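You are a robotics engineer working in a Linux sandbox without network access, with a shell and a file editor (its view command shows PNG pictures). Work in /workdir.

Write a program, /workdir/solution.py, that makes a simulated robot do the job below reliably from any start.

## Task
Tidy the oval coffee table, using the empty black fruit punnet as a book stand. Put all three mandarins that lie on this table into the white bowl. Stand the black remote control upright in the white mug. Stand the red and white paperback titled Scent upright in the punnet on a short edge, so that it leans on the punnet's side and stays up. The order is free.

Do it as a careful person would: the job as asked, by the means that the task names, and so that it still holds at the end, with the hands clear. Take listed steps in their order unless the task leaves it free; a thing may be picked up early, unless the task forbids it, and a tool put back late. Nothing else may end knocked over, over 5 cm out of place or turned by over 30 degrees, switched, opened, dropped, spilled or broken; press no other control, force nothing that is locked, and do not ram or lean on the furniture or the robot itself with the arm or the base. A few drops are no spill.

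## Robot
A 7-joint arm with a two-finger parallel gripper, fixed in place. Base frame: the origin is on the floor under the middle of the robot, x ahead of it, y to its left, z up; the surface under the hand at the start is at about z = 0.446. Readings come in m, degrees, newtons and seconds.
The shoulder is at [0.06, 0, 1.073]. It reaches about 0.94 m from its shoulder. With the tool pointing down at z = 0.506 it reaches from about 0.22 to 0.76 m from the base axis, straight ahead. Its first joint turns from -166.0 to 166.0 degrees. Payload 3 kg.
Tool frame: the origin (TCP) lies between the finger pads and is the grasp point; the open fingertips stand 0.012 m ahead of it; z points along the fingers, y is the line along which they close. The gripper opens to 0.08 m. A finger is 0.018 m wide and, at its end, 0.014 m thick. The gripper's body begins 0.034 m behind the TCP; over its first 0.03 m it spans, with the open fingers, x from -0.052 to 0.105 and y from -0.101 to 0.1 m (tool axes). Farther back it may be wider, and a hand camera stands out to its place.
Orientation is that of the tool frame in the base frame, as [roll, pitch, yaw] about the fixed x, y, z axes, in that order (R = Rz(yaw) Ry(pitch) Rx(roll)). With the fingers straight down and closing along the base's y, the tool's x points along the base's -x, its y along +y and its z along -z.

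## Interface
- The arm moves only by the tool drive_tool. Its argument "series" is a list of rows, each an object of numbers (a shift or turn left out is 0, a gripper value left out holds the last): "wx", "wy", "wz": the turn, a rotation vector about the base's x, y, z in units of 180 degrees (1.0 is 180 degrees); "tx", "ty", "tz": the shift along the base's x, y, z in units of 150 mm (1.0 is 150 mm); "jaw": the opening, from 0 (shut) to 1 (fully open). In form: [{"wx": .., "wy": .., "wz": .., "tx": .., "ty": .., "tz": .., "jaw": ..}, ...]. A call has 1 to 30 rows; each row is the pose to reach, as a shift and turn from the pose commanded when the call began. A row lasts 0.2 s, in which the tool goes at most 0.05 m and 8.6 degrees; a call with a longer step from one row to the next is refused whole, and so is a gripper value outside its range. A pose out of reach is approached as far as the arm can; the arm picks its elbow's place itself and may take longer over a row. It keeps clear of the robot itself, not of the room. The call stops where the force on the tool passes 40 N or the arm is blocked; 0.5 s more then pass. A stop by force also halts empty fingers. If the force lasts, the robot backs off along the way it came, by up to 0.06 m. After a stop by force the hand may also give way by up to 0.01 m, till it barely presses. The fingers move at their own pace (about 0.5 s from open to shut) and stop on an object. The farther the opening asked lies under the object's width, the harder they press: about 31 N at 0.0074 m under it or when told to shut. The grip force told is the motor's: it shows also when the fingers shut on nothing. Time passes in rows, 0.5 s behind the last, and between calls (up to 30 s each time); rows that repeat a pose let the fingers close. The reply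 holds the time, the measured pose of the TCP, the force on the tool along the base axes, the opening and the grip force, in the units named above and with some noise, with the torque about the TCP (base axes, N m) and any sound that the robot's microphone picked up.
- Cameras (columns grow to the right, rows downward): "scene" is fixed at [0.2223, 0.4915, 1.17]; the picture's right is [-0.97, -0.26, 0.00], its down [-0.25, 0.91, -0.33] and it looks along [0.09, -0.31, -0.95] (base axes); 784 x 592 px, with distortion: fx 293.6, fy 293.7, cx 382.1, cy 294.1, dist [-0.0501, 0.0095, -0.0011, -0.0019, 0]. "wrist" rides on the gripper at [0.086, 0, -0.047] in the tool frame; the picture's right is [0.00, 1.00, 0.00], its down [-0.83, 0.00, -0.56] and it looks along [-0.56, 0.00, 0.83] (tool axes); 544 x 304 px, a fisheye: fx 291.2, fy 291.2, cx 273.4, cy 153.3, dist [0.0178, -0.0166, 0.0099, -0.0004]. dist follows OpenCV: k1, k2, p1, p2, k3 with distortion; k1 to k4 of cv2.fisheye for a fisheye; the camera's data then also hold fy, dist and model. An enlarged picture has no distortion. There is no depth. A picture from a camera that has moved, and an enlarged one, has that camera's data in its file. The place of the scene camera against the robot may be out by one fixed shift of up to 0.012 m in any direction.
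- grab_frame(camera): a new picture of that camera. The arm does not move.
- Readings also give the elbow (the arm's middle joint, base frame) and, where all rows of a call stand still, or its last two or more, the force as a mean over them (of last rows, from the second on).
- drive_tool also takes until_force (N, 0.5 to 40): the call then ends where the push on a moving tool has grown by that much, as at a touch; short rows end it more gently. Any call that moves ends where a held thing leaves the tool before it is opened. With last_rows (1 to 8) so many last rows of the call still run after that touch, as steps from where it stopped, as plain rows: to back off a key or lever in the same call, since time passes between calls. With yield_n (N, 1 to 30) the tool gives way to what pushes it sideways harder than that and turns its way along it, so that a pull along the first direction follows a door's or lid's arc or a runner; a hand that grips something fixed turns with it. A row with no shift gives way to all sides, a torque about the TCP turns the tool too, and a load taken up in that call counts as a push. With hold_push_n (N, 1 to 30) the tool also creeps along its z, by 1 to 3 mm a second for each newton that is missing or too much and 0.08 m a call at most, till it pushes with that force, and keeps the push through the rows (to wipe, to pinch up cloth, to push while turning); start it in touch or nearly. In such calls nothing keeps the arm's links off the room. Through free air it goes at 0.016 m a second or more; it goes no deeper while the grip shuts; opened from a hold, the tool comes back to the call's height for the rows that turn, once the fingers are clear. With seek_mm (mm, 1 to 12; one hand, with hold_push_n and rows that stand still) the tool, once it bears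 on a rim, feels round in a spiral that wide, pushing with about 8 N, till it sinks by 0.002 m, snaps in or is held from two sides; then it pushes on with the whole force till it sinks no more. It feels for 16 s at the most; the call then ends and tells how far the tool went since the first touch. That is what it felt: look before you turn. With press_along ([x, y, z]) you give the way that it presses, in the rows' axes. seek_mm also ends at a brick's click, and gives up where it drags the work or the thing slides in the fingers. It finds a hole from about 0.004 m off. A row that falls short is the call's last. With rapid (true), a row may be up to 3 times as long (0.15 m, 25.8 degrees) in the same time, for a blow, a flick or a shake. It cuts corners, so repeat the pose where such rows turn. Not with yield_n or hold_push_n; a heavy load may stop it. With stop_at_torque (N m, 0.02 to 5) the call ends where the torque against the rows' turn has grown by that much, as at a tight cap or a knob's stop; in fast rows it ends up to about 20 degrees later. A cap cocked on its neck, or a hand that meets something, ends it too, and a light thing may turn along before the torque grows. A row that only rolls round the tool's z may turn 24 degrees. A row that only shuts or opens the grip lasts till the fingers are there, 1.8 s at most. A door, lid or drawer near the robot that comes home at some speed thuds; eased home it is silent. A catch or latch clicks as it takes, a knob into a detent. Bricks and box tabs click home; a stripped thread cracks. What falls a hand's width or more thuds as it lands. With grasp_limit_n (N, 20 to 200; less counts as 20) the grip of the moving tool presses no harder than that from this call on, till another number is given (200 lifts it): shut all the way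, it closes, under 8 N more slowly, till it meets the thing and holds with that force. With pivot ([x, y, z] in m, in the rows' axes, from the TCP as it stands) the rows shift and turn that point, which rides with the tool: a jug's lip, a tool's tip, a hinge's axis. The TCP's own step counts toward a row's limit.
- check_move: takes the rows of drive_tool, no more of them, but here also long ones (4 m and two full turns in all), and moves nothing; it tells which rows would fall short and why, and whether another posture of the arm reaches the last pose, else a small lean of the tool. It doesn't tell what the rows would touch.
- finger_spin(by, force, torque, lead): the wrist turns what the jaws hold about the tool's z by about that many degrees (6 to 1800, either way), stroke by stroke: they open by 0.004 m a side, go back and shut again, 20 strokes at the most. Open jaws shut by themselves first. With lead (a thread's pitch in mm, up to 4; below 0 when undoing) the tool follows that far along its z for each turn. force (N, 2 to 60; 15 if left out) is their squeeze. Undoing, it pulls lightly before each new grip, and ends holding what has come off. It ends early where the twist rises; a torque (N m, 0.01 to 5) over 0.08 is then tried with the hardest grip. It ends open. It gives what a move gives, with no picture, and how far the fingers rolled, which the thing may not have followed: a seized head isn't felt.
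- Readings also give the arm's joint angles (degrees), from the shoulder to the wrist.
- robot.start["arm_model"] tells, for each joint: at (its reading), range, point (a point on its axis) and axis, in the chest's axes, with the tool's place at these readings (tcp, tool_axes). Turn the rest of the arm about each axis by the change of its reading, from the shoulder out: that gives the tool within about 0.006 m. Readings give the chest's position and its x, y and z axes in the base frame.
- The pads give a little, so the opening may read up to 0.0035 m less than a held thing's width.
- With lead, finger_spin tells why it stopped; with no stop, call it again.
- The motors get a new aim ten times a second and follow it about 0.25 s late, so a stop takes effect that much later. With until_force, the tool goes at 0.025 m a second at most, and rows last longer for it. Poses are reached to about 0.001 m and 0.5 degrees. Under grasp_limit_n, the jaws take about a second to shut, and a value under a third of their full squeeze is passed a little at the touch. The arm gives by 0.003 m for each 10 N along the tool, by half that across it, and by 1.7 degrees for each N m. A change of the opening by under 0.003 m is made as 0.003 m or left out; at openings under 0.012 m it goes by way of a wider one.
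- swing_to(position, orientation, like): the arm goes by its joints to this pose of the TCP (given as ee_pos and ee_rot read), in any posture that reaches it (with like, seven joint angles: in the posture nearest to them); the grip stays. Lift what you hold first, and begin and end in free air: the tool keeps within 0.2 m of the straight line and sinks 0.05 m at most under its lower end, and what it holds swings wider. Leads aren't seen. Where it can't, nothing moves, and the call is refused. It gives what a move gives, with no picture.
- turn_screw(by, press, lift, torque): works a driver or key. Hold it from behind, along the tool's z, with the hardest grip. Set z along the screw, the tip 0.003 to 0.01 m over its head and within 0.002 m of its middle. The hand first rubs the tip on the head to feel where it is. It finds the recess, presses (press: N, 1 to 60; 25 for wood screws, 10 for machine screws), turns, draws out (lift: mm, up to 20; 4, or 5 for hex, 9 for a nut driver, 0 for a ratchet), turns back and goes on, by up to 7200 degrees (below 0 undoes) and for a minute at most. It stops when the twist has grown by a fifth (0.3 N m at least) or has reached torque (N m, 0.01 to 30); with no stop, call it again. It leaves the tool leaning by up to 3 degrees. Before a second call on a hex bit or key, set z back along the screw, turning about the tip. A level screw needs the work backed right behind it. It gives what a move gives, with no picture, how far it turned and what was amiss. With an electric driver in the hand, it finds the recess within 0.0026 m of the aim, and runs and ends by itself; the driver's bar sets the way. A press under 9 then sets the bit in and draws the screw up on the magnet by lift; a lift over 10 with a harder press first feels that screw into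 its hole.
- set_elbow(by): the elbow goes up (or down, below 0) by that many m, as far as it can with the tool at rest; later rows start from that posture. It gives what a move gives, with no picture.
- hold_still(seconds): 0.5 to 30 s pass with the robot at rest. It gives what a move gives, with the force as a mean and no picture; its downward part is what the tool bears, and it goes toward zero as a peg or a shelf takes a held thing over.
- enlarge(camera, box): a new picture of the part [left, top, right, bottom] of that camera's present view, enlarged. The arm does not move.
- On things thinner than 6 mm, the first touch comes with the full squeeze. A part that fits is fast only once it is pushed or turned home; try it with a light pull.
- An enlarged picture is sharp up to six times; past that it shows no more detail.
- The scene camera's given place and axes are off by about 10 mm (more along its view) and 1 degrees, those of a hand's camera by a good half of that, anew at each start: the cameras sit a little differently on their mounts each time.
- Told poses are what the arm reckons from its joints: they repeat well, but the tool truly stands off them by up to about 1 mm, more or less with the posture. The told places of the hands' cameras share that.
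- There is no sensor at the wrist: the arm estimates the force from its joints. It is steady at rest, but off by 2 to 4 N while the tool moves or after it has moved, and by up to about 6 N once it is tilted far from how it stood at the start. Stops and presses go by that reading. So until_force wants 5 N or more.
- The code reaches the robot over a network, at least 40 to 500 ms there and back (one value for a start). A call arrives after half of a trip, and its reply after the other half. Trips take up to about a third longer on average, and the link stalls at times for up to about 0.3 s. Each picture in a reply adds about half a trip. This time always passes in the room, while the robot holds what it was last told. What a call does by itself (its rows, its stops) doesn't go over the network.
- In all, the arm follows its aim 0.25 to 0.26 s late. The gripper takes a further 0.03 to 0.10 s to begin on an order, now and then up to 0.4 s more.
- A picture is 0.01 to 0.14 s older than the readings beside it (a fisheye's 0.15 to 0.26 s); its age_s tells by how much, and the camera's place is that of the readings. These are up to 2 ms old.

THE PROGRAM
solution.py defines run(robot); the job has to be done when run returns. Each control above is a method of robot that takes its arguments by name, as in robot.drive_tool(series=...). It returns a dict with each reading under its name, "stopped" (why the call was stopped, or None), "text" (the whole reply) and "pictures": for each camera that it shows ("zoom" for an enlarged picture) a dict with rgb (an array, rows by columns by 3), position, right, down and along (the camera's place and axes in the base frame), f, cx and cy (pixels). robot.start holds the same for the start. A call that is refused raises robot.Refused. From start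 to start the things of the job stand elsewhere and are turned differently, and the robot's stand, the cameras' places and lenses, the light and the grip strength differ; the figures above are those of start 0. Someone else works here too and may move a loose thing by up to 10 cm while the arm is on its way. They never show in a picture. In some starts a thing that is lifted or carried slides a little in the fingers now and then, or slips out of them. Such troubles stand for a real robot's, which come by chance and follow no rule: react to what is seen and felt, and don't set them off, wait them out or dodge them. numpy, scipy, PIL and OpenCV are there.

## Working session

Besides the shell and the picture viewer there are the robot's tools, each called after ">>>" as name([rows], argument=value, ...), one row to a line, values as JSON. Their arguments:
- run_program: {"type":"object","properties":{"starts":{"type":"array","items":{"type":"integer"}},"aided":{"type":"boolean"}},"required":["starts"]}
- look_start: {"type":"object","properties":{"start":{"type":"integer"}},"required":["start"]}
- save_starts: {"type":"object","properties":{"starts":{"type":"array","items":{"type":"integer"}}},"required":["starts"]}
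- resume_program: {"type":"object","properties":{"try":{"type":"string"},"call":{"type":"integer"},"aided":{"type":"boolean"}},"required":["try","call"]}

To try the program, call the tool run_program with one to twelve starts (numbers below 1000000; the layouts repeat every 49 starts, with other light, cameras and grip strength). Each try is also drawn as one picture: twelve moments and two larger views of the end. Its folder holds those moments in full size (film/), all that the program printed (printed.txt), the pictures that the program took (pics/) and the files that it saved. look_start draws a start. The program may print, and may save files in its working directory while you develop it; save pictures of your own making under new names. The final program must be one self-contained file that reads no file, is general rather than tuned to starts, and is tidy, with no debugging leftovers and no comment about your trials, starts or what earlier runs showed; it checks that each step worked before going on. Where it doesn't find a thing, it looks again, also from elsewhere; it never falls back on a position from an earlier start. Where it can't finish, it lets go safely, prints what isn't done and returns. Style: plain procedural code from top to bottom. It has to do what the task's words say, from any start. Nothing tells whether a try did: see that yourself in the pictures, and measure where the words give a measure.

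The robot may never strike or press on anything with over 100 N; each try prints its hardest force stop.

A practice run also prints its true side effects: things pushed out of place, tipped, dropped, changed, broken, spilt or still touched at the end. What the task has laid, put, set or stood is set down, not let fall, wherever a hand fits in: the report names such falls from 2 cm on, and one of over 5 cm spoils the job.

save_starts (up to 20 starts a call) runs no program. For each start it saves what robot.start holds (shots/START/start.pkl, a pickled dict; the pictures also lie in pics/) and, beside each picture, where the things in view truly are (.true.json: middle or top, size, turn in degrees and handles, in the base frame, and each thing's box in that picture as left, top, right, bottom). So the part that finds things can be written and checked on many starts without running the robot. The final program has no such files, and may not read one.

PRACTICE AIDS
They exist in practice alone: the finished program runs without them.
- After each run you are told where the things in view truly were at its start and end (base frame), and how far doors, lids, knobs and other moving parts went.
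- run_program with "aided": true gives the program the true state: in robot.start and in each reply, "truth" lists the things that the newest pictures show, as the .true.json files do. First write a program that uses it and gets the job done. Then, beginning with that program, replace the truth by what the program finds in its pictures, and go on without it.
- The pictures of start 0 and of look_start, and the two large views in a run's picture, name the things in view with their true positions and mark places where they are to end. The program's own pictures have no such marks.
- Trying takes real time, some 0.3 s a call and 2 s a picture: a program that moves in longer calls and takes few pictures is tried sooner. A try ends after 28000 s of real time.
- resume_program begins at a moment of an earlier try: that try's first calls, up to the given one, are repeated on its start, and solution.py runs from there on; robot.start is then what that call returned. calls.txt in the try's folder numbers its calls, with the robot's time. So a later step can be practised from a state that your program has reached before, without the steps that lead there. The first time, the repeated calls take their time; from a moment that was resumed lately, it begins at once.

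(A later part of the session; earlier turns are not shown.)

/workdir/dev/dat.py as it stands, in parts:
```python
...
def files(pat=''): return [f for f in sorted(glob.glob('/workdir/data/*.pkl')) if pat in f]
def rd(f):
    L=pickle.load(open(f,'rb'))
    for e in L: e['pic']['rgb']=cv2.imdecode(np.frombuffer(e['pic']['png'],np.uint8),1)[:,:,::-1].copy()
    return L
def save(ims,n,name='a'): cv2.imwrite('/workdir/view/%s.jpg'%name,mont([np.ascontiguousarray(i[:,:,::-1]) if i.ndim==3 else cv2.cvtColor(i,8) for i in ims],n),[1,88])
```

```bash
cd /workdir; sed -n 1,330p src/60_handle.py
```

```text
# ---------------------------------------------------------------- handling, whatever the thing

def outward(job, place):
    return heading(place - job["arm"]["shoulder"])


def close_in(job, name, ways, detail, opening, load=NOTHING, but=()):
    """Go to the first pose of the best of ways(job, name, detail), and fit that way to a look from there."""
    balls, unfit = hand_balls(opening, load), []
    for _ in range(5):
        options = [way for way in ways(job, name, detail) if way[2] not in unfit]
        plan = choose(job, options, balls, obstacles(job, name, *but))
        if not plan:
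            return None
        if load is NOTHING and abs(job["opening"] - opening) > 0.002:
            set_jaws(job, opening)
        before = job["things"][name][0]
        if not travel(job, plan["joints"][0], obstacles(job), load):
            unfit.append(plan["note"])
        elif not look_at(job, name, load):
            return None
        elif np.linalg.norm(job["things"][name][0] - before) < 0.015:
            unfit.append(plan["note"])
            options = [way for way in ways(job, name, detail) if way[2] == plan["note"]]
            plan = choose(job, options, balls, obstacles(job, name, *but), 0.002, from_here=True)
            if plan:
                return plan
    return None


def ease_to(job, *poses):
    """A slow move that ends if the hand meets something. The joints' friction can feign one touch, but not two."""
    return all(any(drive(job, [pose], 0.025, until_force=force) for force in (GUARD, TOUCH)) for pose in poses)


def feel_down(job, pose, reach):
    """Go down from just over the pose till the hand or its load bears on something. False if it doesn't."""
    return ease_to(job, raised(pose, 0.004)) and not drive(job, [raised(pose, -reach)], 0.004, until_force=TOUCH)


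def withdraw(job, opening, by=0.07):
    set_jaws(job, opening)
    drive(job, [backed(job["aim"], 0.03)], 0.04) and drive(job, [backed(job["aim"], by - 0.03)])


def holds(job, width):
    return abs(job["opening"] - width) < 0.3 * width


def take(job, poses, width, force):
    """Go along these poses and shut the fingers. If the thing isn't in them then, let go and come back."""
    opening = job["opening"]
    if drive(job, poses[:-1]) and ease_to(job, poses[-1]):
        set_jaws(job, 0, force)
        if holds(job, width):
            return True
        job["missed"].append(poses[-1])
    withdraw(job, opening)
    return False


def put_back(job, plan, grasp, width, load):
    """Lay what the hand still holds where it was taken, along the plan's way from its pose number `grasp` on."""
    if holds(job, width) and travel(job, plan["joints"][-1], obstacles(job), load):
        drive(job, plan["poses"][:grasp:-1], 0.08) and ease_to(job, raised(plan["poses"][grasp], 0.002))
    if holds(job, width):
        withdraw(job, width + 0.03)


# ---------------------------------------------------------------- mandarins and bowl

def loose_mandarins(job):
    bowl = job["things"]["bowl"][0]
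    return [name for name, (place, _) in job["things"].items()
            if name.startswith("mandarin") and np.linalg.norm((place - bowl)[:2]) > 0.045]


def placed_mandarins(job):
    return [name for name in job["things"] if name.startswith("mandarin") and name not in loose_mandarins(job)]


def upright_hands(job, place):
    """Orientations for the tool over this place: turned every way, and leaning for more reach or room."""
    out = outward(job, place)
    leans = [(tilt, 0) for tilt in (0, 10, 18, 26, 33)] + list(product((20, 35, 50), (-100, -65, -30, 30, 65, 100)))
    return [(0.01 * tilt + 0.4 * (aside != 0), tool_axes(out + np.radians(facing), np.radians(tilt), out + np.radians(aside)))
            for facing in range(0, 360, 15) for tilt, aside in leans]


def mandarin_ways(job, name, _):
    place = job["things"][name][0]
    ways = []
    for i, (cost, axes) in enumerate(upright_hands(job, place)):
        for short in (0.0, 0.005):
            across = axes[:, 0] * (axes[:, 0] @ unit(outward(job, place)))
            pose = place + UP * (MANDARIN - 0.001) - axes[:, 2] * 0.004 - across * short, axes
            if lowest_tip(pose, 0.066) > place[2] + 0.003:
                ways.append((cost + 200 * short + abs(axes[2, 1]),
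                             [backed(pose, 0.11), backed(pose, 0.04), pose, backed(raised(pose, 0.02), 0.06)], (i, short)))
    return ways


def bowl_ways(job, name, _):
    """Ways to let a mandarin go just over a free seat by the bowl's wall."""
    bowl = job["things"][name][0]
    inside = [job["things"][other][0] + UP * MANDARIN for other in placed_mandarins(job)]
    hands = upright_hands(job, bowl)
    axes = np.array([hand[1] for hand in hands])
    lifts = np.arange(0.002, 0.021, 0.002)
    corners = np.array([(x, side * y, z) for x in (-0.009, 0, 0.009) for side in (-1, 1)
                        for y, z in ((0.025, 0.012), (0.038, 0.012), (0.041, -0.004), (0.046, -0.018))])
    offsets = np.arange(0.016 + 0.005 * len(inside), 0.0345, 0.001)
    ways = []
    for bearing in range(0, 360, 15):
        seats = bowl + unit(np.radians(bearing)) * offsets[:, None] + UP * np.interp(offsets, *BOWL_SEAT)[:, None]
        seats = [seat for seat in seats if all(np.linalg.norm(seat - other) > 2 * MANDARIN - 0.001 for other in inside)]
        if not seats:
            continue
        tcp = seats[0] + UP * lifts[:, None, None] - axes[:, :, 2] * 0.004
        points = carried(tcp, axes, corners) - bowl
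        radius = np.hypot(points[..., 0], points[..., 1])
        clear = (points[..., 2] > BOWL_RIM + 0.002) | (radius < np.interp(points[..., 2], *BOWL_INSIDE)) | (radius > 0.063)
        for other in inside:
            clear &= np.linalg.norm(points + bowl - other, axis=-1) > MANDARIN + 0.001
        clear = clear.all(-1) & (gaps(carried(tcp, axes, HAND), HAND[:, 3], [block(bowl, 0, bowl[2] + BOWL_RIM, 0.06)]) > 0.004)
        for i in np.flatnonzero(clear.any(0)):
            lift = np.argmax(clear[:, i])
            pose = tcp[lift, i], axes[i]
            hover = backed((bowl + UP * 0.05, axes[i]), 0.13)
            ways.append((hands[i][0] + 80 * lifts[lift] + 100 * (seats[0] - bowl)[2],
                         [hover, raised(pose, 0.04), pose], (bearing, i)))
    return ways


def mandarin_to_bowl(job, name):
    load = np.array([(0, 0, 0.004, MANDARIN)])
    inside = placed_mandarins(job)
    if not choose(job, bowl_ways(job, "bowl", None), hand_balls(0.05), obstacles(job, "bowl", name, *inside)):
        return
    pick = close_in(job, name, mandarin_ways, None, 0.066)
    if not pick or not take(job, pick["poses"][:3], 2 * MANDARIN, 20):
        return
    del job["things"][name]
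    plan = drive(job, pick["poses"][3:], 0.08) and close_in(job, "bowl", bowl_ways, None, 0.05, load, inside)
    if plan and drive(job, plan["poses"][:2], 0.1):
        ease_to(job, plan["poses"][2])
        set_jaws(job, job["opening"] + 0.008)
        drive(job, plan["poses"][1:2], 0.04) and drive(job, plan["poses"][:1])
    else:
        put_back(job, pick, 2, 2 * MANDARIN, load)


def hook_ways(job, name, _):
    """Ways to roll a mandarin nearer with the far one of the wide open fingers."""
    place = job["things"][name][0]
    ways = []
    for skew, tilt, side, behind in product((0, -15, 15, -30, 30), (12, 16, 20, 24), (-1, 1), (25, 35, 45, 60, 75)):
        out, angle = outward(job, place) + np.radians(skew), np.radians(behind)
        axes = tool_axes(out + side * np.pi / 2, np.radians(tilt), out)
        edge = place + UP * (MANDARIN - 0.001) + (unit(out) * np.sin(angle) + UP * np.cos(angle)) * (MANDARIN + 0.002)
        hook = edge - axes[:, 1] * np.sign(axes[:, 1] @ unit(out)) * WIDEST / 2 - axes[:, 2] * 0.012, axes
        room = lowest_tip(hook, WIDEST) - place[2] - 0.003
        end = hook[0] - unit(out) * 0.05 - UP * min(room, 0.012), axes
        path = np.array([place + UP * MANDARIN - unit(out) * back for back in (0.02, 0.04, 0.06)])
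        if room > 0 and gaps(path, MANDARIN, obstacles(job, name)) > 0.004:
            ways.append((abs(skew) / 30 - behind / 15, [backed(hook, 0.11), raised(hook, 0.025), hook, end, raised(end, 0.07)],
                         (skew, tilt, side, behind)))
    return ways


def hook_mandarin(job, name):
    plan = close_in(job, name, hook_ways, None, WIDEST)
    if plan:
        if drive(job, plan["poses"][:2]):
            ease_to(job, plan["poses"][2])
            drive(job, plan["poses"][3:4], 0.025, until_force=2 * GUARD)
        drive(job, [raised(job["aim"], 0.07)], 0.08)


def bowl_too_far(job):
    """By how much the bowl has to come nearer for the hand to reach all its seats."""
    bowl = job["things"]["bowl"][0]
    out = outward(job, bowl)
    ways = [(1000 * shift, [(bowl + UP * 0.048 + unit(out) * (0.016 - shift), tool_axes(out + facing, 0.35, out))], shift)
            for shift in np.arange(0, 0.2, 0.004) for facing in (0, np.pi)]
    plan = choose(job, ways, hand_balls(0.05), [])
    return plan["note"] if plan else 0.0


def free_goals(job, goals):
    """Those of these goals (cost, place) to which the bowl can slide in a straight line, each with its number."""
    blocks = obstacles(job, "bowl", *placed_mandarins(job))
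    return [(i, cost, goal) for i, (cost, goal) in enumerate(goals) if beyond_edge(job["table"], goal) < -0.035
            and gaps(np.linspace(job["things"]["bowl"][0], goal, 6)[1:] + UP * 0.01, 0.06, blocks) > 0.002]


def pull_ways(job, name, detail):
    """Ways to pinch the bowl's near wall, coming down with that opening, and slide it to one of these goals."""
    bowl, (opening, goals) = job["things"][name][0], detail
    ways = []
    for (i, cost, goal), skew, tilt, side in product(free_goals(job, goals), range(-60, 61, 20), (12, 17, 22), (-1, 1)):
        out = outward(job, bowl) + np.radians(skew)
        axes = tool_axes(out + side * np.pi / 2, np.radians(tilt), out)
        wall = bowl - unit(out) * 0.055 + UP * (BOWL_RIM - 0.001)
        astride = wall + axes[:, 1] * np.sign(axes[:, 1] @ unit(out)) * (0.01 - opening / 2), axes
        pinch = wall - unit(out) * (opening / 2 - 0.012), axes
        hover = backed((bowl - unit(out) * 0.05 + UP * 0.05, axes), 0.11)
        crowded = max(-gaps((wall + unit(out) * 0.012)[None], 0.01, obstacles(job, name)), 0)
        ways.append((cost + abs(skew) / 40 + abs(tilt - 17) / 15 + 200 * crowded,
                     [hover, raised(astride, 0.03), astride, pinch, (wall + goal - bowl, axes)], (i, skew, tilt, side)))
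    return ways


def slide_bowl(job, goals):
    """Slide the bowl by its wall to the best of these goals. False if there is no way."""
    for opening in (0.024, 0.05, WIDEST):
        plan = close_in(job, "bowl", pull_ways, (opening, goals), opening, but=placed_mandarins(job))
        if plan:
            break
    else:
        return False
    if drive(job, plan["poses"][:2]) and ease_to(job, plan["poses"][2]):
        steps = [between(*plan["poses"][2:4], share) + (opening + (0.016 - opening) * share,) for share in np.linspace(0, 1, 9)[1:]]
        drive(job, steps, 0.03) and set_jaws(job, 0, 20)
        if 0.001 < job["opening"] < 0.008:
            drive(job, plan["poses"][4:], 0.025, until_force=2 * GUARD)
    withdraw(job, max(job["opening"], 0.022))
    return True


def pull_bowl(job, name):
    bowl, shift = job["things"][name][0], bowl_too_far(job) + 0.004
    slide_bowl(job, [(2 * abs(skew), bowl - unit(outward(job, bowl) + skew) * shift / np.cos(skew))
                     for skew in np.radians((0, -20, 20, -40, 40, -55, 55))])


def push_ways(job, name, goals):
    """Ways to push the bowl to one of these goals, with the edges of both fingers or with the back of one."""
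    bowl = job["things"][name][0]
    ways = []
    for (i, cost, goal), tilt, facing in product(free_goals(job, goals), (0, 10, 20, 30), (0, 90, 180, 270)):
        course = heading(goal - bowl)
        axes = tool_axes(course + np.radians(facing), np.radians(tilt), course)
        finger = axes[:, 1] * np.round(axes[:, 1] @ unit(course)) * 0.032
        behind = UP * 0.052 - unit(course) * 0.066 - finger
        begin = bowl + behind - unit(course) * 0.008, axes
        hover = backed((bowl + UP * 0.05 - unit(course) * 0.03, axes), 0.13)
        ways.append((cost + abs(tilt - 15) / 20 + facing % 180 / 120,
                     [hover, backed(begin, 0.04), begin, (goal + behind, axes)], (i, tilt, facing)))
    return ways


def return_bowl(job, name):
    """Bring the bowl back to where it stood, or else to a place in line with that from where it can be pushed there."""
    home = job["bowl home"]
    near = [(0, home)] + [(60 * far, home + unit(angle) * far) for far in (0.012, 0.026) for angle in ROUND[::12]]
    in_line = [(10 * far, home - unit(outward(job, home)) * far) for far in (0.04, 0.07, 0.1, 0.13)]
    for goals in (near, [goal for goal in in_line if np.linalg.norm(goal[1] - job["things"][name][0]) > 0.015]):
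        plan = close_in(job, name, push_ways, goals, 0.05, but=placed_mandarins(job))
        if plan:
            drive(job, plan["poses"][:2]) and ease_to(job, *plan["poses"][2:])
            back = job["aim"][0] + unit(heading(plan["poses"][2][0] - plan["poses"][3][0])) * 0.015, job["aim"][1]
            drive(job, [back], 0.04) and drive(job, [backed(back, 0.07)])
        if plan or slide_bowl(job, goals):
            return


# ---------------------------------------------------------------- flat things

def lying(name, place, yaw):
    """The frame in the middle of a flat thing that lies here: x toward its head end, z up."""
    return place + UP * HALF[name][2], turn(UP * yaw)


def standing(name, foot, face, end):
    """Its frame when it stands on this spot with that end up and its front toward that heading."""
    return foot + UP * HALF[name][0], np.stack([UP * end, np.cross(unit(face), UP * end), unit(face)], 1)


def flat_balls(name, grip=(np.zeros(3), np.eye(3))):
    """Balls along the outline of a flat thing, in its own frame or in that of the tool that has this grip on it."""
    half = HALF[name] - 0.008
    xs, ys = np.linspace(-half[0], half[0], 9), np.linspace(-half[1], half[1], int(half[1] / 0.012) + 1)
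    points = np.array([(x, y, 0) for x in xs for y in ys if x in xs[[0, -1]] or y in ys[[0, -1]]])
    return np.column_stack([(points - grip[0]) @ grip[1], np.full(len(points), 0.011)])


def slide_gaps(job, name, places, yaws):
    """The gap between a flat thing and the other things, at each of these places."""
    balls = flat_balls(name)
    return gaps(carried(places + UP * HALF[name][2], turn(np.outer(yaws, UP)), balls), balls[:, 3], obstacles(job, name))


def close_in_to_slide(job, name, goals, slides, ways, grips, opening):
    """Get ready to slide a flat thing to the best goal (cost, place and yaw, detail) at which it can be grasped."""
    options = []
    for i, (cost, goal, _) in enumerate(goals):
        there = dict(job, things={**job["things"], name: goal})
        options += [(cost + way[0], way[1], i) for way in ways(there, name, grips)]
    for _ in range(8):
        grasp = choose(job, options, hand_balls(0.06), obstacles(job, name), 0.012)
        plan = grasp and close_in(job, name, slides, goals[grasp["note"]][2], opening)
        if plan or not grasp:
            return plan
        options = [option for option in options if option[2] != grasp["note"]]
    return None


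# ---------------------------------------------------------------- remote and mug

def slide_paths(job, name, goal):
    """Clear paths of frames on which the remote can slide to the goal, each with its cost."""
    place, yaw = job["things"][name]
    share = np.linspace(0, 1, 9)
    early, late = np.minimum(2 * share, 1), np.maximum(2 * share - 1, 0)
    least = wrap(goal[1] - yaw)
    paths = []
    for i, (shift, spin) in enumerate(((share, share), (early, late), (late, early))):
        for j, angle in enumerate((least, least - 2 * np.pi * np.sign(least))[:1 + (abs(least) > 2)]):
            places, yaws = place + (goal[0] - place) * shift[:, None], yaw + angle * spin
            gap = slide_gaps(job, name, places, yaws)
            if gap[1:].min() > min(gap[0], 0.012) - 0.002:
                cost = 0.1 * i + 0.3 * abs(angle) + 3 * np.linalg.norm(goal[0] - place) + 20 * max(0.03 - gap[1:].min(), 0)
                paths.append((cost, [lying(name, *spot) for spot in zip(places, yaws)], (i, j)))
    return paths


def slide_ways(job, name, goal):
```

```bash
cd /workdir; sed -n 330,624p src/60_handle.py; ps aux | grep -c dry; cat dev/dryall.sh dev/mka.sh dev/see.py dev/dat.py dev/keep.py dev/wrap.py; ls data
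```

```text
def slide_ways(job, name, goal):
    """Ways to slide the remote over the table, held by its sides; for more reach, the far finger draws it in."""
    ways = []
    for (cost, frames, path), facing, tilt, along, (roll, short) in product(
            slide_paths(job, name, goal), (0, np.pi), (0, -20, 20, -35, 35), (0, -0.03, 0.03, -0.065, 0.065),
            ((0, 0), (0.13, -0.014), (-0.13, 0.014))):
        axes = turn(np.array([roll, 0, 0])) @ tool_axes(facing, np.radians(tilt), facing)
        grip = np.array([along, short, 0.0025 - HALF[name][2] - lowest_tip((np.zeros(3), axes), WIDEST)]), axes
        poses = [joined(frame, grip) for frame in frames]
        hover = backed(joined(frames[0], (np.zeros(3), axes)), 0.15)
        ways.append((cost + abs(tilt) / 35 + 15 * abs(along) + 20 * abs(roll), [hover, backed(poses[0], 0.035)] + poses,
                     (path, facing, tilt, along, roll)))
    return ways


def turn_remote(job, grips):
    """Slide and turn the remote till it lies right for one of these grips."""
    place, yaw = job["things"]["remote"]
    spots = [place] + [place + unit(angle) * far for far in (0.04, 0.08, 0.13, 0.19) for angle in ROUND[::16]]
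    goals = []
    for goal in product([spot for spot in spots if beyond_edge(job["table"], spot) < -0.07], yaw + ROUND[::8]):
        costs = [path[0] for path in slide_paths(job, "remote", goal)]
        if costs:
            goals.append((min(costs), goal, goal))
    plan = close_in_to_slide(job, "remote", goals, slide_ways, remote_ways, grips, WIDEST)
    if plan and take(job, plan["poses"][:3], REMOTE_WIDTH, 20):
        drive(job, [raised(pose, 0.001) for pose in plan["poses"][2:]], 0.06)
        withdraw(job, 0.06)


def remote_grip(end, pitch):
    """A slanting grip near one end, such that the hand slants the other way once the remote hangs upright."""
    axes = tool_axes(np.pi * (end < 0), np.radians(90 - pitch), np.pi * (end > 0))
    return np.array([end * 0.045, 0, 0.002 - HALF["remote"][2] - lowest_tip((np.zeros(3), axes), 0)]), axes


def mug_ways(job, name, held):
    ways = []
    for face in range(0, 360, 15):
        pose = joined(standing("remote", job["things"][name][0] + UP * MUG_FLOOR, np.radians(face), held[0]), remote_grip(*held))
        ways.append((0, [raised(pose, MUG_RIM + 0.025), raised(pose, 0.05), pose, backed(pose, 0.05)], face))
    return [way for way in ways if gaps(carried(*way[1][2], HAND), HAND[:, 3], obstacles(job)) > 0.005]


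def remote_ways(job, name, grips):
    frame = lying(name, *job["things"][name])
    ways = []
    for cost, end, pitch in grips:
        pose = joined(frame, remote_grip(end, pitch))
        ways.append((cost, [backed(raised(pose, 0.06), 0.05), backed(pose, 0.035), pose, raised(pose, 0.06)], (end, pitch)))
    return ways


def pick_remote(job, target, ways, *details):
    """Take up the remote in a grip that suits these ways to the target. None if it was only turned, or not got."""
    grips = []
    for end, pitch in product((1, -1), (42, 48, 55, 63, 72, 80)):
        balls = hand_balls(0.06, flat_balls("remote", remote_grip(end, pitch)))
        plan = choose(job, ways(job, target, (end, pitch, *details)), balls, obstacles(job, target, "remote"), 0.007)
        if plan:
            grips.append((plan["cost"], end, pitch))
    liked = [grip for grip in grips if grip[1] > 0 or target != "mug"]
    if liked and not choose(job, remote_ways(job, "remote", liked), hand_balls(0.066), obstacles(job, "remote")):
        calls = job["reply"]
        turn_remote(job, sorted(liked)[:2])
        if job["reply"] is not calls:
            return None
        liked = grips
    pick = close_in(job, "remote", remote_ways, liked, 0.066)
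    if not pick or not take(job, pick["poses"][:3], REMOTE_WIDTH, 200):
        return None
    del job["things"]["remote"]
    drive(job, pick["poses"][3:], 0.06)
    return dict(pick, load=flat_balls("remote", remote_grip(*pick["note"])))


def remote_to_mug(job, _):
    pick = pick_remote(job, "mug", mug_ways)
    if not pick:
        return
    plan = close_in(job, "mug", mug_ways, pick["note"], REMOTE_WIDTH, pick["load"])
    if plan and drive(job, plan["poses"][:1]):
        feel_down(job, plan["poses"][2], 0.008)
        if job["pose"][0][2] < plan["poses"][2][0][2] + 0.03:
            return withdraw(job, 0.064, 0.09)
        drive(job, plan["poses"][:1], 0.06)
    put_back(job, pick, 2, REMOTE_WIDTH, pick["load"])


def rake_moves(job, name):
    """For each free course (cost, course, length), the shortest roll into the fingers' reach, and a first part of it."""
    place, blocks = job["things"][name][0], obstacles(job, name)
    moves = []
    for course in outward(job, place) + np.radians(np.arange(80, 281, 20)):
        for far in (0.04, 0.07, 0.1, 0.13, 0.17):
            path = place + unit(course) * np.linspace(0.02, far + 0.02, 9)[:, None]
            if gaps(path + UP * MANDARIN, MANDARIN, blocks) < 0.008 or beyond_edge(job["table"], path[-1]) > -0.05:
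                continue
            there = dict(job, things={**job["things"], name: (place + unit(course) * far, 0.0)})
            if choose(job, mandarin_ways(there, name, None)[::7], hand_balls(0.066), blocks, 0.01):
                moves += [(8 * far, course, far + 0.015)] + [(8 * far + 1.5, course, 0.045)] * (far > 0.04)
                break
    return moves


def rake_ways(job, name, held):
    """Ways to roll a mandarin along with the flat of the remote's free end."""
    end, pitch, moves = held
    place = job["things"][name][0]
    ways = []
    for (cost, course, far), front, lean, aside in product(moves, (0, np.pi), (0, 9, 18), range(-60, 61, 10)):
        foot = place - unit(course) * (MANDARIN + HALF["remote"][2] + 0.008)
        frame = standing("remote", foot, course + front, end)
        frame = swung(frame, foot + UP * 0.018, unit(course) * np.radians(aside))
        frame = swung(frame, place + UP * MANDARIN, unit(course + np.pi / 2) * np.radians(lean))
        frame = raised(frame, place[2] + 0.004 - frame[0][2] + np.abs(frame[1][2]) @ HALF["remote"])
        behind = joined(frame, remote_grip(end, pitch))
        rolled = [(behind[0] + unit(course) * (far + 0.008) * share, behind[1]) for share in (0.5, 1)]
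        ways.append((cost + lean / 15 + abs(aside) / 40,
                     [raised(behind, 0.08), raised(behind, 0.045), behind, *rolled, raised(rolled[1], 0.07)],
                     (course, far, front, lean, aside)))
    return ways


def rake_mandarin(job, name):
    """Bring a mandarin that the fingers can't get at into their reach, with the remote to lengthen them."""
    moves = rake_moves(job, name)
    pick = pick_remote(job, name, rake_ways, moves)
    if not pick:
        return
    plan = close_in(job, name, rake_ways, (*pick["note"], moves), REMOTE_WIDTH, pick["load"])
    if plan and drive(job, plan["poses"][:2], 0.08):
        ease_to(job, *plan["poses"][2:5])
        drive(job, [raised(job["aim"], 0.07)], 0.06)
        job["things"][name] = job["things"][name][0] + (job["aim"][0] - plan["poses"][2][0]) * (1, 1, 0), 0.0
    put_back(job, pick, 2, REMOTE_WIDTH, pick["load"])


# ---------------------------------------------------------------- book and punnet

def book_grip(end, side, aside, skew):
    """A grip on the covers by one short edge, that far aside of its middle, pointing along the book but for the skew."""
    ahead = np.pi * (end > 0) + np.radians(skew)
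    return end * np.array([HALF["book"][0] - BITE, aside, 0]), tool_axes(ahead + side * np.pi / 2, np.pi / 2, ahead)


def punnet_ways(job, name, held):
    place, yaw = job["things"][name]
    ways = []
    for wall, front in product((-np.pi / 2, np.pi / 2), (0, np.pi)):
        side = unit(yaw + wall)
        foot = place + UP * PUNNET_FLOOR + side * BOOK_FOOT
        pose = joined(standing("book", foot, yaw + wall + front, held[0]), book_grip(*held))
        at_wall = pose[0] + side * BOOK_SLIDE, pose[1]
        leaning = swung(at_wall, foot + side * (BOOK_SLIDE + HALF["book"][2]), np.cross(UP, side) * BOOK_LEAN)
        ways.append((0.3 * (front == 0) + 2 * beyond_edge(job["table"], foot + side * 0.2),
                     [raised(pose, PUNNET_RIM + 0.025), raised(pose, 0.05), pose, at_wall, leaning, backed(leaning, 0.07)],
                     (wall, front)))
    return ways


def book_grips(job):
    """The grips in which the book can be stood in the punnet, each with its cost."""
    corner = HALF["book"][1] - BITE
    bites = [(0, skew) for skew in (0, -14, 14)] + [(way * corner, way * skew) for way in (-1, 1) for skew in range(0, 100, 14)]
    grips = []
    for end, side, bite in product((1, -1), (1, -1), bites):
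        held = end, side, *bite
        plan = choose(job, punnet_ways(job, "punnet", held), hand_balls(0.05), obstacles(job, "box", "book"))
        if plan:
            grips.append((plan["cost"] + (end < 0) + 8 * abs(bite[0]), held))
    return grips


def scoop_ways(job, name, grips):
    """Ways to get a finger under the part that overhangs, raise the book on its far edge and stand it up."""
    place, yaw = job["things"][name]
    frame = lying(name, place, yaw)
    corners = place + np.array(list(product((-1, 1), (-1, 1), (0,)))) * HALF[name] @ frame[1].T
    ways = []
    for cost, held in grips:
        flat = joined(frame, book_grip(*held))
        ahead, below = flat[1][:, 2], flat[0] - UP * HALF[name][2]
        hinge = np.cross(UP, ahead)
        room = beyond_edge(job["table"], below + ahead * 0.007 + np.outer((-0.009, 0.009), hinge)).min()
        if room < 0.01:
            continue
        near, far = below - ahead * BITE, below + ahead * ((corners - below) @ ahead).max()
        for pitch in np.radians((20, 28, 36)):
            lifted = swung(flat, far, hinge * pitch)
            under = swung(flat, near, hinge * pitch)[0] + turn(hinge * pitch) @ UP * 0.014, lifted[1]
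            back = under[0] - ahead * 0.05, under[1]
            hover = backed(swung(flat, near, hinge * np.radians(55)), 0.16)
            lifts = [raised(swung(flat, far, hinge * angle), 0.012) for angle in np.linspace(pitch, np.pi / 2, 5)]
            ways.append((cost + 2 * pitch + 80 * max(0.022 - room, 0),
                         [hover, back, under, lifted, *lifts, raised(lifts[-1], 0.05)], (held, pitch)))
    return ways


def shove_path(job, lie, leg):
    """Places and yaws of the book on a push: (edge, skew, bend) so far, or till its middle is that near the table's edge."""
    (quarter, skew, bend), far, margin = leg
    yaws = lie[1] + bend * np.arange(0, far, 0.002)
    places = lie[0] + np.cumsum(unit(yaws + np.radians(90 * quarter + skew)) * 0.002, 0)
    beyond = beyond_edge(job["table"], places)
    end = np.argmax(np.append(beyond > np.clip(beyond[0] + 0.001, -margin, -0.03), True))
    return places[:end], yaws[:end]


def shove_ways(job, name, leg):
    """Ways to push the book with both fingertips against one of its edges."""
    quarter, skew, bend = leg[0]
    places, yaws = shove_path(job, job["things"][name], leg)
    if len(places) < 2:
        return []
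    frames = [lying(name, places[i], yaws[i]) for i in np.linspace(0, len(places) - 1, 7).astype(int)]
    normal, (depth, width) = quarter * np.pi / 2, np.roll(HALF[name][:2], quarter)
    ways = []
    for facing, tilt, aside in product((0, np.pi), (0, -15, 15, -28, 30), (0, -0.016, 0.016)):
        along = aside - depth * np.tan(np.radians(skew)) - 0.008 * bend
        if abs(along) < width - 0.046:
            axes = tool_axes(normal + facing, np.radians(tilt), normal)
            tips = unit(normal + np.pi / 2) * along - unit(normal) * (depth + 0.009) - axes[:, 2] * 0.008, axes
            tips = raised(tips, 0.005 - HALF[name][2] - lowest_tip(tips, 0))
            begin = joined(frames[0], (tips[0] - unit(normal) * 0.015, axes))
            hover = backed(joined(frames[0], (-unit(normal) * 0.03, axes)), 0.2)
            ways.append((abs(tilt) / 25 + 25 * abs(aside),
                         [hover, backed(begin, 0.04), begin] + [joined(frame, tips) for frame in frames], (facing, tilt, aside)))
    return ways


def shoves(job, lie, stops):
    """Clear pushes (cost, where the book then lies, leg) for each of these stops (cost, length, margin)."""
    found = []
    for style, (cost, far, margin) in product(product(range(4), (0, -10, 10, -20, 20), (0, -4, 4)), stops):
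        places, yaws = shove_path(job, lie, (style, far, margin))
        at_edge = len(places) < far / 0.002 - 1
        if len(places) > 2 and at_edge == (margin < 0.06):
            gap = slide_gaps(job, "book", places[::5], yaws[::5])
            if gap.min() > min(gap[0], 0.012) - 0.002:
                cost += abs(style[1]) / 25 + abs(style[2]) / 10 + 0.004 * len(places)
                found.append((cost, (places[-1], yaws[-1]), (style, far, margin)))
    return found


def shove_book(job, grips):
    """Push the book till it overhangs the table where it can be grasped, or first to a place from where that works."""
    overhangs = [(0, 0.3, 0.056), (0.2, 0.3, 0.047), (0.8, 0.3, 0.039)]
    detours = [(0, far, 0.065) for far in (0.07, 0.16)]
    for stops in (overhangs, detours):
        goals = [goal for goal in shoves(job, job["things"]["book"], stops)
                 if choose(job, shove_ways(job, "book", goal[2]), hand_balls(0.07), obstacles(job, "book"))]
        if stops is detours:
            goals = [(cost + then[0], then[1], leg) for cost, lie, leg in goals for then in shoves(job, lie, overhangs[1:2])[::2]]
        calls = job["reply"]
        plan = close_in_to_slide(job, "book", goals, shove_ways, scoop_ways, grips, 0.07)
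        if plan:
            poses = plan["poses"]
            drive(job, poses[:2]) and ease_to(job, poses[2]) and drive(job, poses[3:], 0.025, until_force=2 * GUARD)
            back = job["aim"][0] + unit(heading(poses[-3][0] - poses[-1][0])) * 0.008, job["aim"][1]
            drive(job, [back, backed(back, 0.02)], 0.04) and drive(job, [backed(back, 0.07)])
        if job["reply"] is not calls:
            return


def book_to_punnet(job, _):
    grips = book_grips(job)
    if not choose(job, scoop_ways(job, "book", grips), hand_balls(0.055), obstacles(job, "book")):
        return shove_book(job, grips)
    pick = close_in(job, "book", scoop_ways, grips, 0.055)
    if not pick:
        return
    poses, (held, pitch), width = pick["poses"], pick["note"], 2 * HALF["book"][2]
    bow = 2 * np.linalg.norm(poses[3][0] - poses[2][0]) * np.tan(pitch / 4)
    steps = [backed(between(*poses[2:4], share), bow * share * (1 - share)) + (0.055 - 0.033 * share,)
             for share in np.linspace(0, 1, 13)[1:]]
    if drive(job, poses[:2]) and ease_to(job, poses[2]) and drive(job, steps, 0.04):
        set_jaws(job, 0, 200)
    if not holds(job, width):
        drive(job, [poses[2] + (0.055,), poses[1]], 0.04) and drive(job, poses[:1])
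        return
    del job["things"]["book"]
    load = flat_balls("book", book_grip(*held))
    plan = drive(job, poses[4:], 0.1) and close_in(job, "punnet", punnet_ways, held, width, load, ["box"])
    if plan and drive(job, plan["poses"][:1]):
        feel_down(job, plan["poses"][2], 0.012)
        higher = job["pose"][0][2] - plan["poses"][2][0][2]
        if higher < 0.025:
            lifted = [raised(pose, higher + 0.003) for pose in plan["poses"][2:5]]
            drive(job, lifted + [raised(lifted[-1], -0.002)], 0.02)
            for opening in (0.021, 0.028):
                set_jaws(job, opening)
            return withdraw(job, 0.05)
        drive(job, plan["poses"][:1], 0.06)
    put_back(job, pick, 3, width, load)
5
#!/bin/bash
cd /tmp; export OMP_NUM_THREADS=1 OPENBLAS_NUM_THREADS=1
echo "$@" | tr ' ' '\n' | xargs -P${P:-2} -I{} timeout 400 python /workdir/dev/dry.py -q {} 2>&1 | sort -n | cut -c1-230
#!/bin/bash
cd /workdir; cat src/00_head.py src/10_arm.py src/20_plan.py src/30_move.py dev/aidlook.py src/60_handle.py src/70_run.py $1 dev/wrap.py > solution.py
exec(open('/workdir/dev/dat.py').read())
cv2.setNumThreads(1)
for _f in sorted(glob.glob('/workdir/src/*.py')): exec(compile(open(_f).read(),_f,'exec'))
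def mk(job,e):
    job['pose']=e['pose']; job['opening']=e['opening']; return make_view(job,e['pic'],hand_balls(e['opening'],e['load'])[len(HAND):])
def rgb(v): return np.uint8(np.clip((np.exp(v['image'][...,:3])-16)*(0.4+0.8*v['image'][...,3:]),0,255))
import sys,glob,pickle,time,runpy,os; sys.path.insert(0,'/workdir/dev')
from common import mont
import numpy as np,cv2
np.set_printoptions(precision=3,suppress=True,linewidth=170)
def files(pat=''): return [f for f in sorted(glob.glob('/workdir/data/*.pkl')) if pat in f]
def rd(f):
    L=pickle.load(open(f,'rb'))
    for e in L: e['pic']['rgb']=cv2.imdecode(np.frombuffer(e['pic']['png'],np.uint8),1)[:,:,::-1].copy()
    return L
def save(ims,n,name='a'): cv2.imwrite('/workdir/view/%s.jpg'%name,mont([np.ascontiguousarray(i[:,:,::-1]) if i.ndim==3 else cv2.cvtColor(i,8) for i in ims],n),[1,88])
# merge each run's log with its pictures into data/
import glob,os,pickle,json,numpy as np
os.makedirs('/workdir/data',exist_ok=True)
for d in sorted(glob.glob('/workdir/runs/*')):
    out='/workdir/data/'+os.path.basename(d)+'.pkl'
    if os.path.exists(out) or not os.path.exists(d+'/log.pkl') or not os.path.exists(d+'/pics'): continue
    L=pickle.load(open(d+'/log.pkl','rb')); F=sorted(f[:-4] for f in glob.glob(d+'/pics/*.png'))
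    def rd(b):
        p=json.load(open(b+'.json'))
        for k in('position','right','down','along'): p[k]=np.array(p[k])
        p['png']=open(b+'.png','rb').read(); p['file']=os.path.basename(b); return p
    L[0]['scene']=rd(F[0]); F=F[1:]
    if len(F)!=len(L): print('mismatch',d,len(F),len(L))
    for e,f in zip(L,F): e['pic']=rd(f)
    pickle.dump(L,open(out,'wb')); print(out,len(L))


import sys as _sys, time as _time
_run,_close_in=run,close_in
def close_in(job,name,ways,*a,**k):
    p=_close_in(job,name,ways,*a,**k)
    if type(job['robot']).__name__!='Dry': print('  ~',name,ways.__name__,p and (str(p['note']).replace('np.float64',''),'c%.2f slack %.2f room %.3f gap %.3f'%(p['cost'],p['slack'],p['room'],p['gap'])))
    return p
class _Logged:
    def __init__(s,r): s.r=r; s.start=r.start; s.Refused=r.Refused; s.n=0
    def __getattr__(s,n):
        def f(**k):
            r=getattr(s.r,n)(**k); s.n+=1
            if n in('drive_tool','swing_to'):
                st=r['stopped']
                print('   #%d'%s.n,n[:5],r['time'],len(k.get('series',[])),k.get('until_force',''),r['ee_pos'],'F',r['ft_force'],'o',r['opening'],'q',np.round(r['joint angles']).astype(int).tolist(),'like %s'%np.round(k['like']).astype(int).tolist() if 'like' in k and np.abs(np.array(k['like'])-r['joint angles']).max()>8 else '','STOP '+st[:100] if st else '')
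            return r
        return f
def run(robot):
    if type(robot).__name__=='Dry': return _run(robot)
    out=_sys.stdout; _sys.stdout=open('log.txt','w',buffering=1)
    try: _run(_Logged(robot))
    finally: _sys.stdout=out; print(' '.join(l.split()[1][:4] if l.startswith('STEP') else l.strip() for l in open('log.txt') if not l.startswith(' '))[-400:],'cpu %d'%_time.process_time())
020_start108.pkl
020_start164.pkl
020_start216.pkl
020_start24.pkl
020_start271.pkl
020_start55.pkl
023_start164.pkl
023_start216.pkl
023_start24.pkl
023_start271.pkl
023_start319.pkl
023_start371.pkl
023_start429.pkl
023_start446.pkl
023_start497.pkl
023_start548.pkl
023_start598.pkl
023_start650.pkl
```

```bash
cd /workdir; ps aux | grep dry | cut -c1-200; cat dev/dry.py; ls runs | tail -30; ls shots/0 shots/0/pics
```

```text
agent     9020  0.0  0.1   5260  4172 ?        S    09:26   0:00 bash dev/dryall.sh 0 1 2 3 4 5 6 7 8 9 10 11 12 13 14 15 16 17 18 19 20 21 22 23 24 25 26 27 28 29 30 31 32 33 34 35 36 37 38 39 40 41 
agent     9029  0.0  0.0   3660  2408 ?        S    09:26   0:00 xargs -P1 -I{} timeout 400 python /workdir/dev/dry.py -q {}
agent     9116  0.0  0.0   7696  3276 ?        S    09:29   0:00 timeout 400 python /workdir/dev/dry.py -q 6
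agent     9193  0.0  0.0   4320  2652 ?        S    09:30   0:00 grep dry
# kinematic stand-in for the robot with crude attach rules
import sys,runpy,time,io,contextlib,traceback; sys.path.insert(0,'/workdir/dev')
from common import *
from scipy.spatial.transform import Rotation as Rot
M=runpy.run_path(__import__('os').environ.get('SOL','/workdir/solution.py')); UP=M['UP']; turn=M['turn']; unit=M['unit']
class Dry:
    class Refused(Exception): pass
    def __init__(s,n):
        d,T=load(n); T=[x for x in T if x['name'] in('mandarin','rice bowl','mug','television remote','paperback','fruit punnet')]
        s.T=[dict(name=x['name'],p=np.array(x['centre']),R=turn(UP*np.radians(x['yaw']))) for x in T]; s.z=get(T,'fruit punnet')[0]['centre'][2]-0.086
        s.arm=M['build_arm'](d); s.arm['range']=np.radians(d['arm_model']['range']); s.q=np.radians([d['joint angles']]); s.o=0.08; s.held=None; s.t=0; s.d=d; s.aim=s.pose(); s.start=s.rep(); s.bad=0
    def pose(s): p,R=M['forward'](s.arm,s.q)[:2]; return p[0],R[0]
    def rep(s,stop=None):
        p,R=s.pose(); T=[dict(name=x['name'],centre=x['p'].round(3).tolist(),yaw=round(np.degrees(np.arctan2(x['R'][1,0],x['R'][0,0]))),tilt=round(np.degrees(np.arccos(np.clip(x['R'][2,2],-1,1)))),foot_top_z=0) for x in s.T]
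        return dict(s.d,truth=T,time=round(s.t),stopped=stop,ee_pos=p.round(4).tolist(),ee_rot=Rot.from_matrix(R).as_euler('xyz',True).tolist(),opening=s.o,**{'joint angles':np.degrees(s.q[0]).tolist()})
    def follow(s):
        if s.held: x,g,w=s.held; x['p'],x['R']=M['joined'](s.pose(),g)
    def attach(s,x,w): p,R=s.pose(); s.held=x,((x['p']-p)@R,R.T@x['R']),w
    def swing_to(s,position,orientation,like): s.q=np.radians([like]); s.follow(); s.t+=1.7; s.aim=s.pose(); return s.rep()
    def drive_tool(s,series,until_force=None,**k):
        if s.held and s.held[2]==0: s.held=None
        p0,R0=s.aim; s.t+=0.5+0.2*len(series); X=lambda n:[x for x in s.T if x['name']==n]
        for r in series:
            g=lambda *a:np.array([r.get(x,0) for x in a]); old=s.pose(); s.aim=p0+g('tx','ty','tz')*0.15,turn(g('wx','wy','wz')*np.pi)@R0
            s.q,e=M['inverse'](s.arm,s.q,*s.aim,10); p,R=s.pose(); s.follow()
            if e[0]>0.003: print('  SHORT',e); s.aim=s.pose(); return s.rep('short')
            want=r.get('jaw',-1)*0.08; bk=X('paperback')[0]; bw=X('rice bowl')[0]
            if s.held and s.held[2]==0:
                bk['p'][2]=s.z+0.008
                if M['lowest_tip']((p,R),s.o)>s.z+0.018: s.held=None
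            if want>=0:
                if s.held and s.held[2] and want>s.held[2]:
                    x=s.held[0]; s.held=None
                    if x['name']=='mandarin': off=np.linalg.norm((x['p']-bw['p'])[:2]); z=s.z+(np.interp(off,*M['BOWL_SEAT']) if off<0.04 else 0.0205); print('   fall',round((x['p'][2]-z)*1000)); x['p'][2]=z; x['in']=off<0.04
                if not s.held and want==0:
                    for x in s.T:
                        d=np.linalg.norm(x['p']-p); n=x['name']
                        if n=='mandarin' and d<0.012: s.attach(x,0.043)
                        if n=='television remote' and d<0.072 and abs((x['p']-p)@R[:,1])<0.017: s.attach(x,0.044)
                        if n=='rice bowl' and d<0.1 and s.o<0.02 and not s.held: v=(x['p']-p)[:2]; x['p'][:2]=p[:2]+v/np.linalg.norm(v)*0.055; s.attach(x,0.003)
                        if n=='paperback' and d<0.15 and abs(R[2,1])>0.6:
                            n_=-unit(M['heading'](R[:,2])); x['p'],x['R']=M['swung']((x['p'],x['R']),x['p']-n_*(np.abs(n_@x['R'])@[0.0935,0.064,0])-UP*0.008,np.cross(n_,UP)*np.arccos(abs(R[2,1]))); s.attach(x,0.016)
                s.o=max(want,s.held[2] if s.held else 0)
            if not s.held and until_force==16 and abs(s.o-0.07)<1e-4:
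                q=np.abs((p+R[:,2]*0.008-bk['p'])@bk['R'])
                if q[0]<0.0935+0.0095 and q[1]<0.064+0.0095: s.attach(bk,0)
            if until_force==M['TOUCH']:
                if s.held and s.held[0]['p'][2]<s.z+(0.0905 if s.held[2]>0.03 else 0.1395): s.aim=s.pose(); return s.rep('as much as was asked')
            if not s.held and s.o>0.079 and until_force==16:
                for x in X('mandarin'):
                    if np.linalg.norm(x['p']-p)<0.06: x['p'][:2]+=(p-old[0])[:2]*0.7
            if s.held and s.held[2]==0.044:
                r_=s.held[0]; tip=r_['p']+r_['R'][:,1]*0.07*np.sign(-r_['R'][2,1])
                for x in X('mandarin'):
                    if np.linalg.norm(x['p']-tip)<0.034: x['p'][:2]+=(p-old[0])[:2]
            if not s.held and abs(s.o-0.05)<1e-4 and p[2]<s.z+0.055 and until_force and 0.04<np.linalg.norm((bw['p']-p)[:2])<0.068+0.031*(abs(R[2,1])>0.1):
                for x in [bw]+[x for x in X('mandarin') if x.get('in')]: x['p'][:2]+=(p-old[0])[:2]
        return s.rep()
    def grab_frame(s,**k): return s.rep()
    enlarge=hold_still=grab_frame
if __name__=='__main__':
    quiet=sys.argv[1]=='-q'
    for n in sys.argv[1+quiet:]:
        t=time.time(); b=io.StringIO(); r=Dry(int(n))
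        with contextlib.redirect_stdout(b if quiet else sys.stdout):
            try: M['run'](r)
            except Exception as e: print('EXC',traceback.format_exc()[-600:])
        L=b.getvalue().splitlines()
        print(n,'%.0fs'%(time.time()-t),'T%d'%r.t,' '.join(l.split()[1][:4]+l.split()[1][-1] if l.startswith('STEP') else l.split()[1] if 'fall' in l else l.strip() for l in L if not l.startswith(('   state','   in hand'))),flush=True)
018_start24
018_start3
018_start4
018_start41
019_start1
019_start22
019_start24
019_start42
020_start108
020_start164
020_start216
020_start24
020_start271
020_start55
021_start24
022_start24
023_start164
023_start216
023_start24
023_start271
023_start319
023_start371
023_start429
023_start446
023_start497
023_start548
023_start598
023_start650
024_start371
025_start371
shots/0:
pics
start.pkl

shots/0/pics:
000_scene.json
000_scene.png
000_scene.true.json
000_wrist.json
000_wrist.png
000_wrist.true.json
```

```bash
cd /workdir; cat > /tmp/v.py <<'E'
exec(open('/workdir/dev/see.py').read())
L=rd(files('023_start429')[0])
print([(e['tag'],e['pic']['rgb'].shape[:2]) for e in L])
job={'camera slip':np.zeros(6)}
save([e['pic']['rgb'] for e in L if e['tag'] in('rough','first')]+[e['pic']['rgb'] for e in L if e['tag']=='over'][-4:],3)
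E
python /tmp/v.py
```

```text
[('start', (304, 544)), ('rough', (304, 544)), ('rough', (304, 544)), ('rough', (304, 544)), ('rough', (304, 544)), ('first', (304, 544)), ('first', (304, 544)), ('first', (304, 544)), ('first', (304, 544)), ('mandarin 0', (304, 544)), ('bowl', (304, 544)), ('over', (304, 544)), ('over', (304, 544)), ('mandarin 1', (304, 544)), ('bowl', (304, 544)), ('over', (304, 544)), ('over', (304, 544)), ('mandarin 2', (304, 544)), ('bowl', (304, 544)), ('over', (304, 544)), ('over', (304, 544)), ('remote', (304, 544)), ('mug', (544, 544)), ('over', (304, 544)), ('over', (304, 544)), ('book', (304, 544)), ('over', (304, 544)), ('over', (304, 544)), ('book', (304, 544)), ('punnet', (544, 544)), ('over', (304, 544)), ('over', (304, 544))]
```

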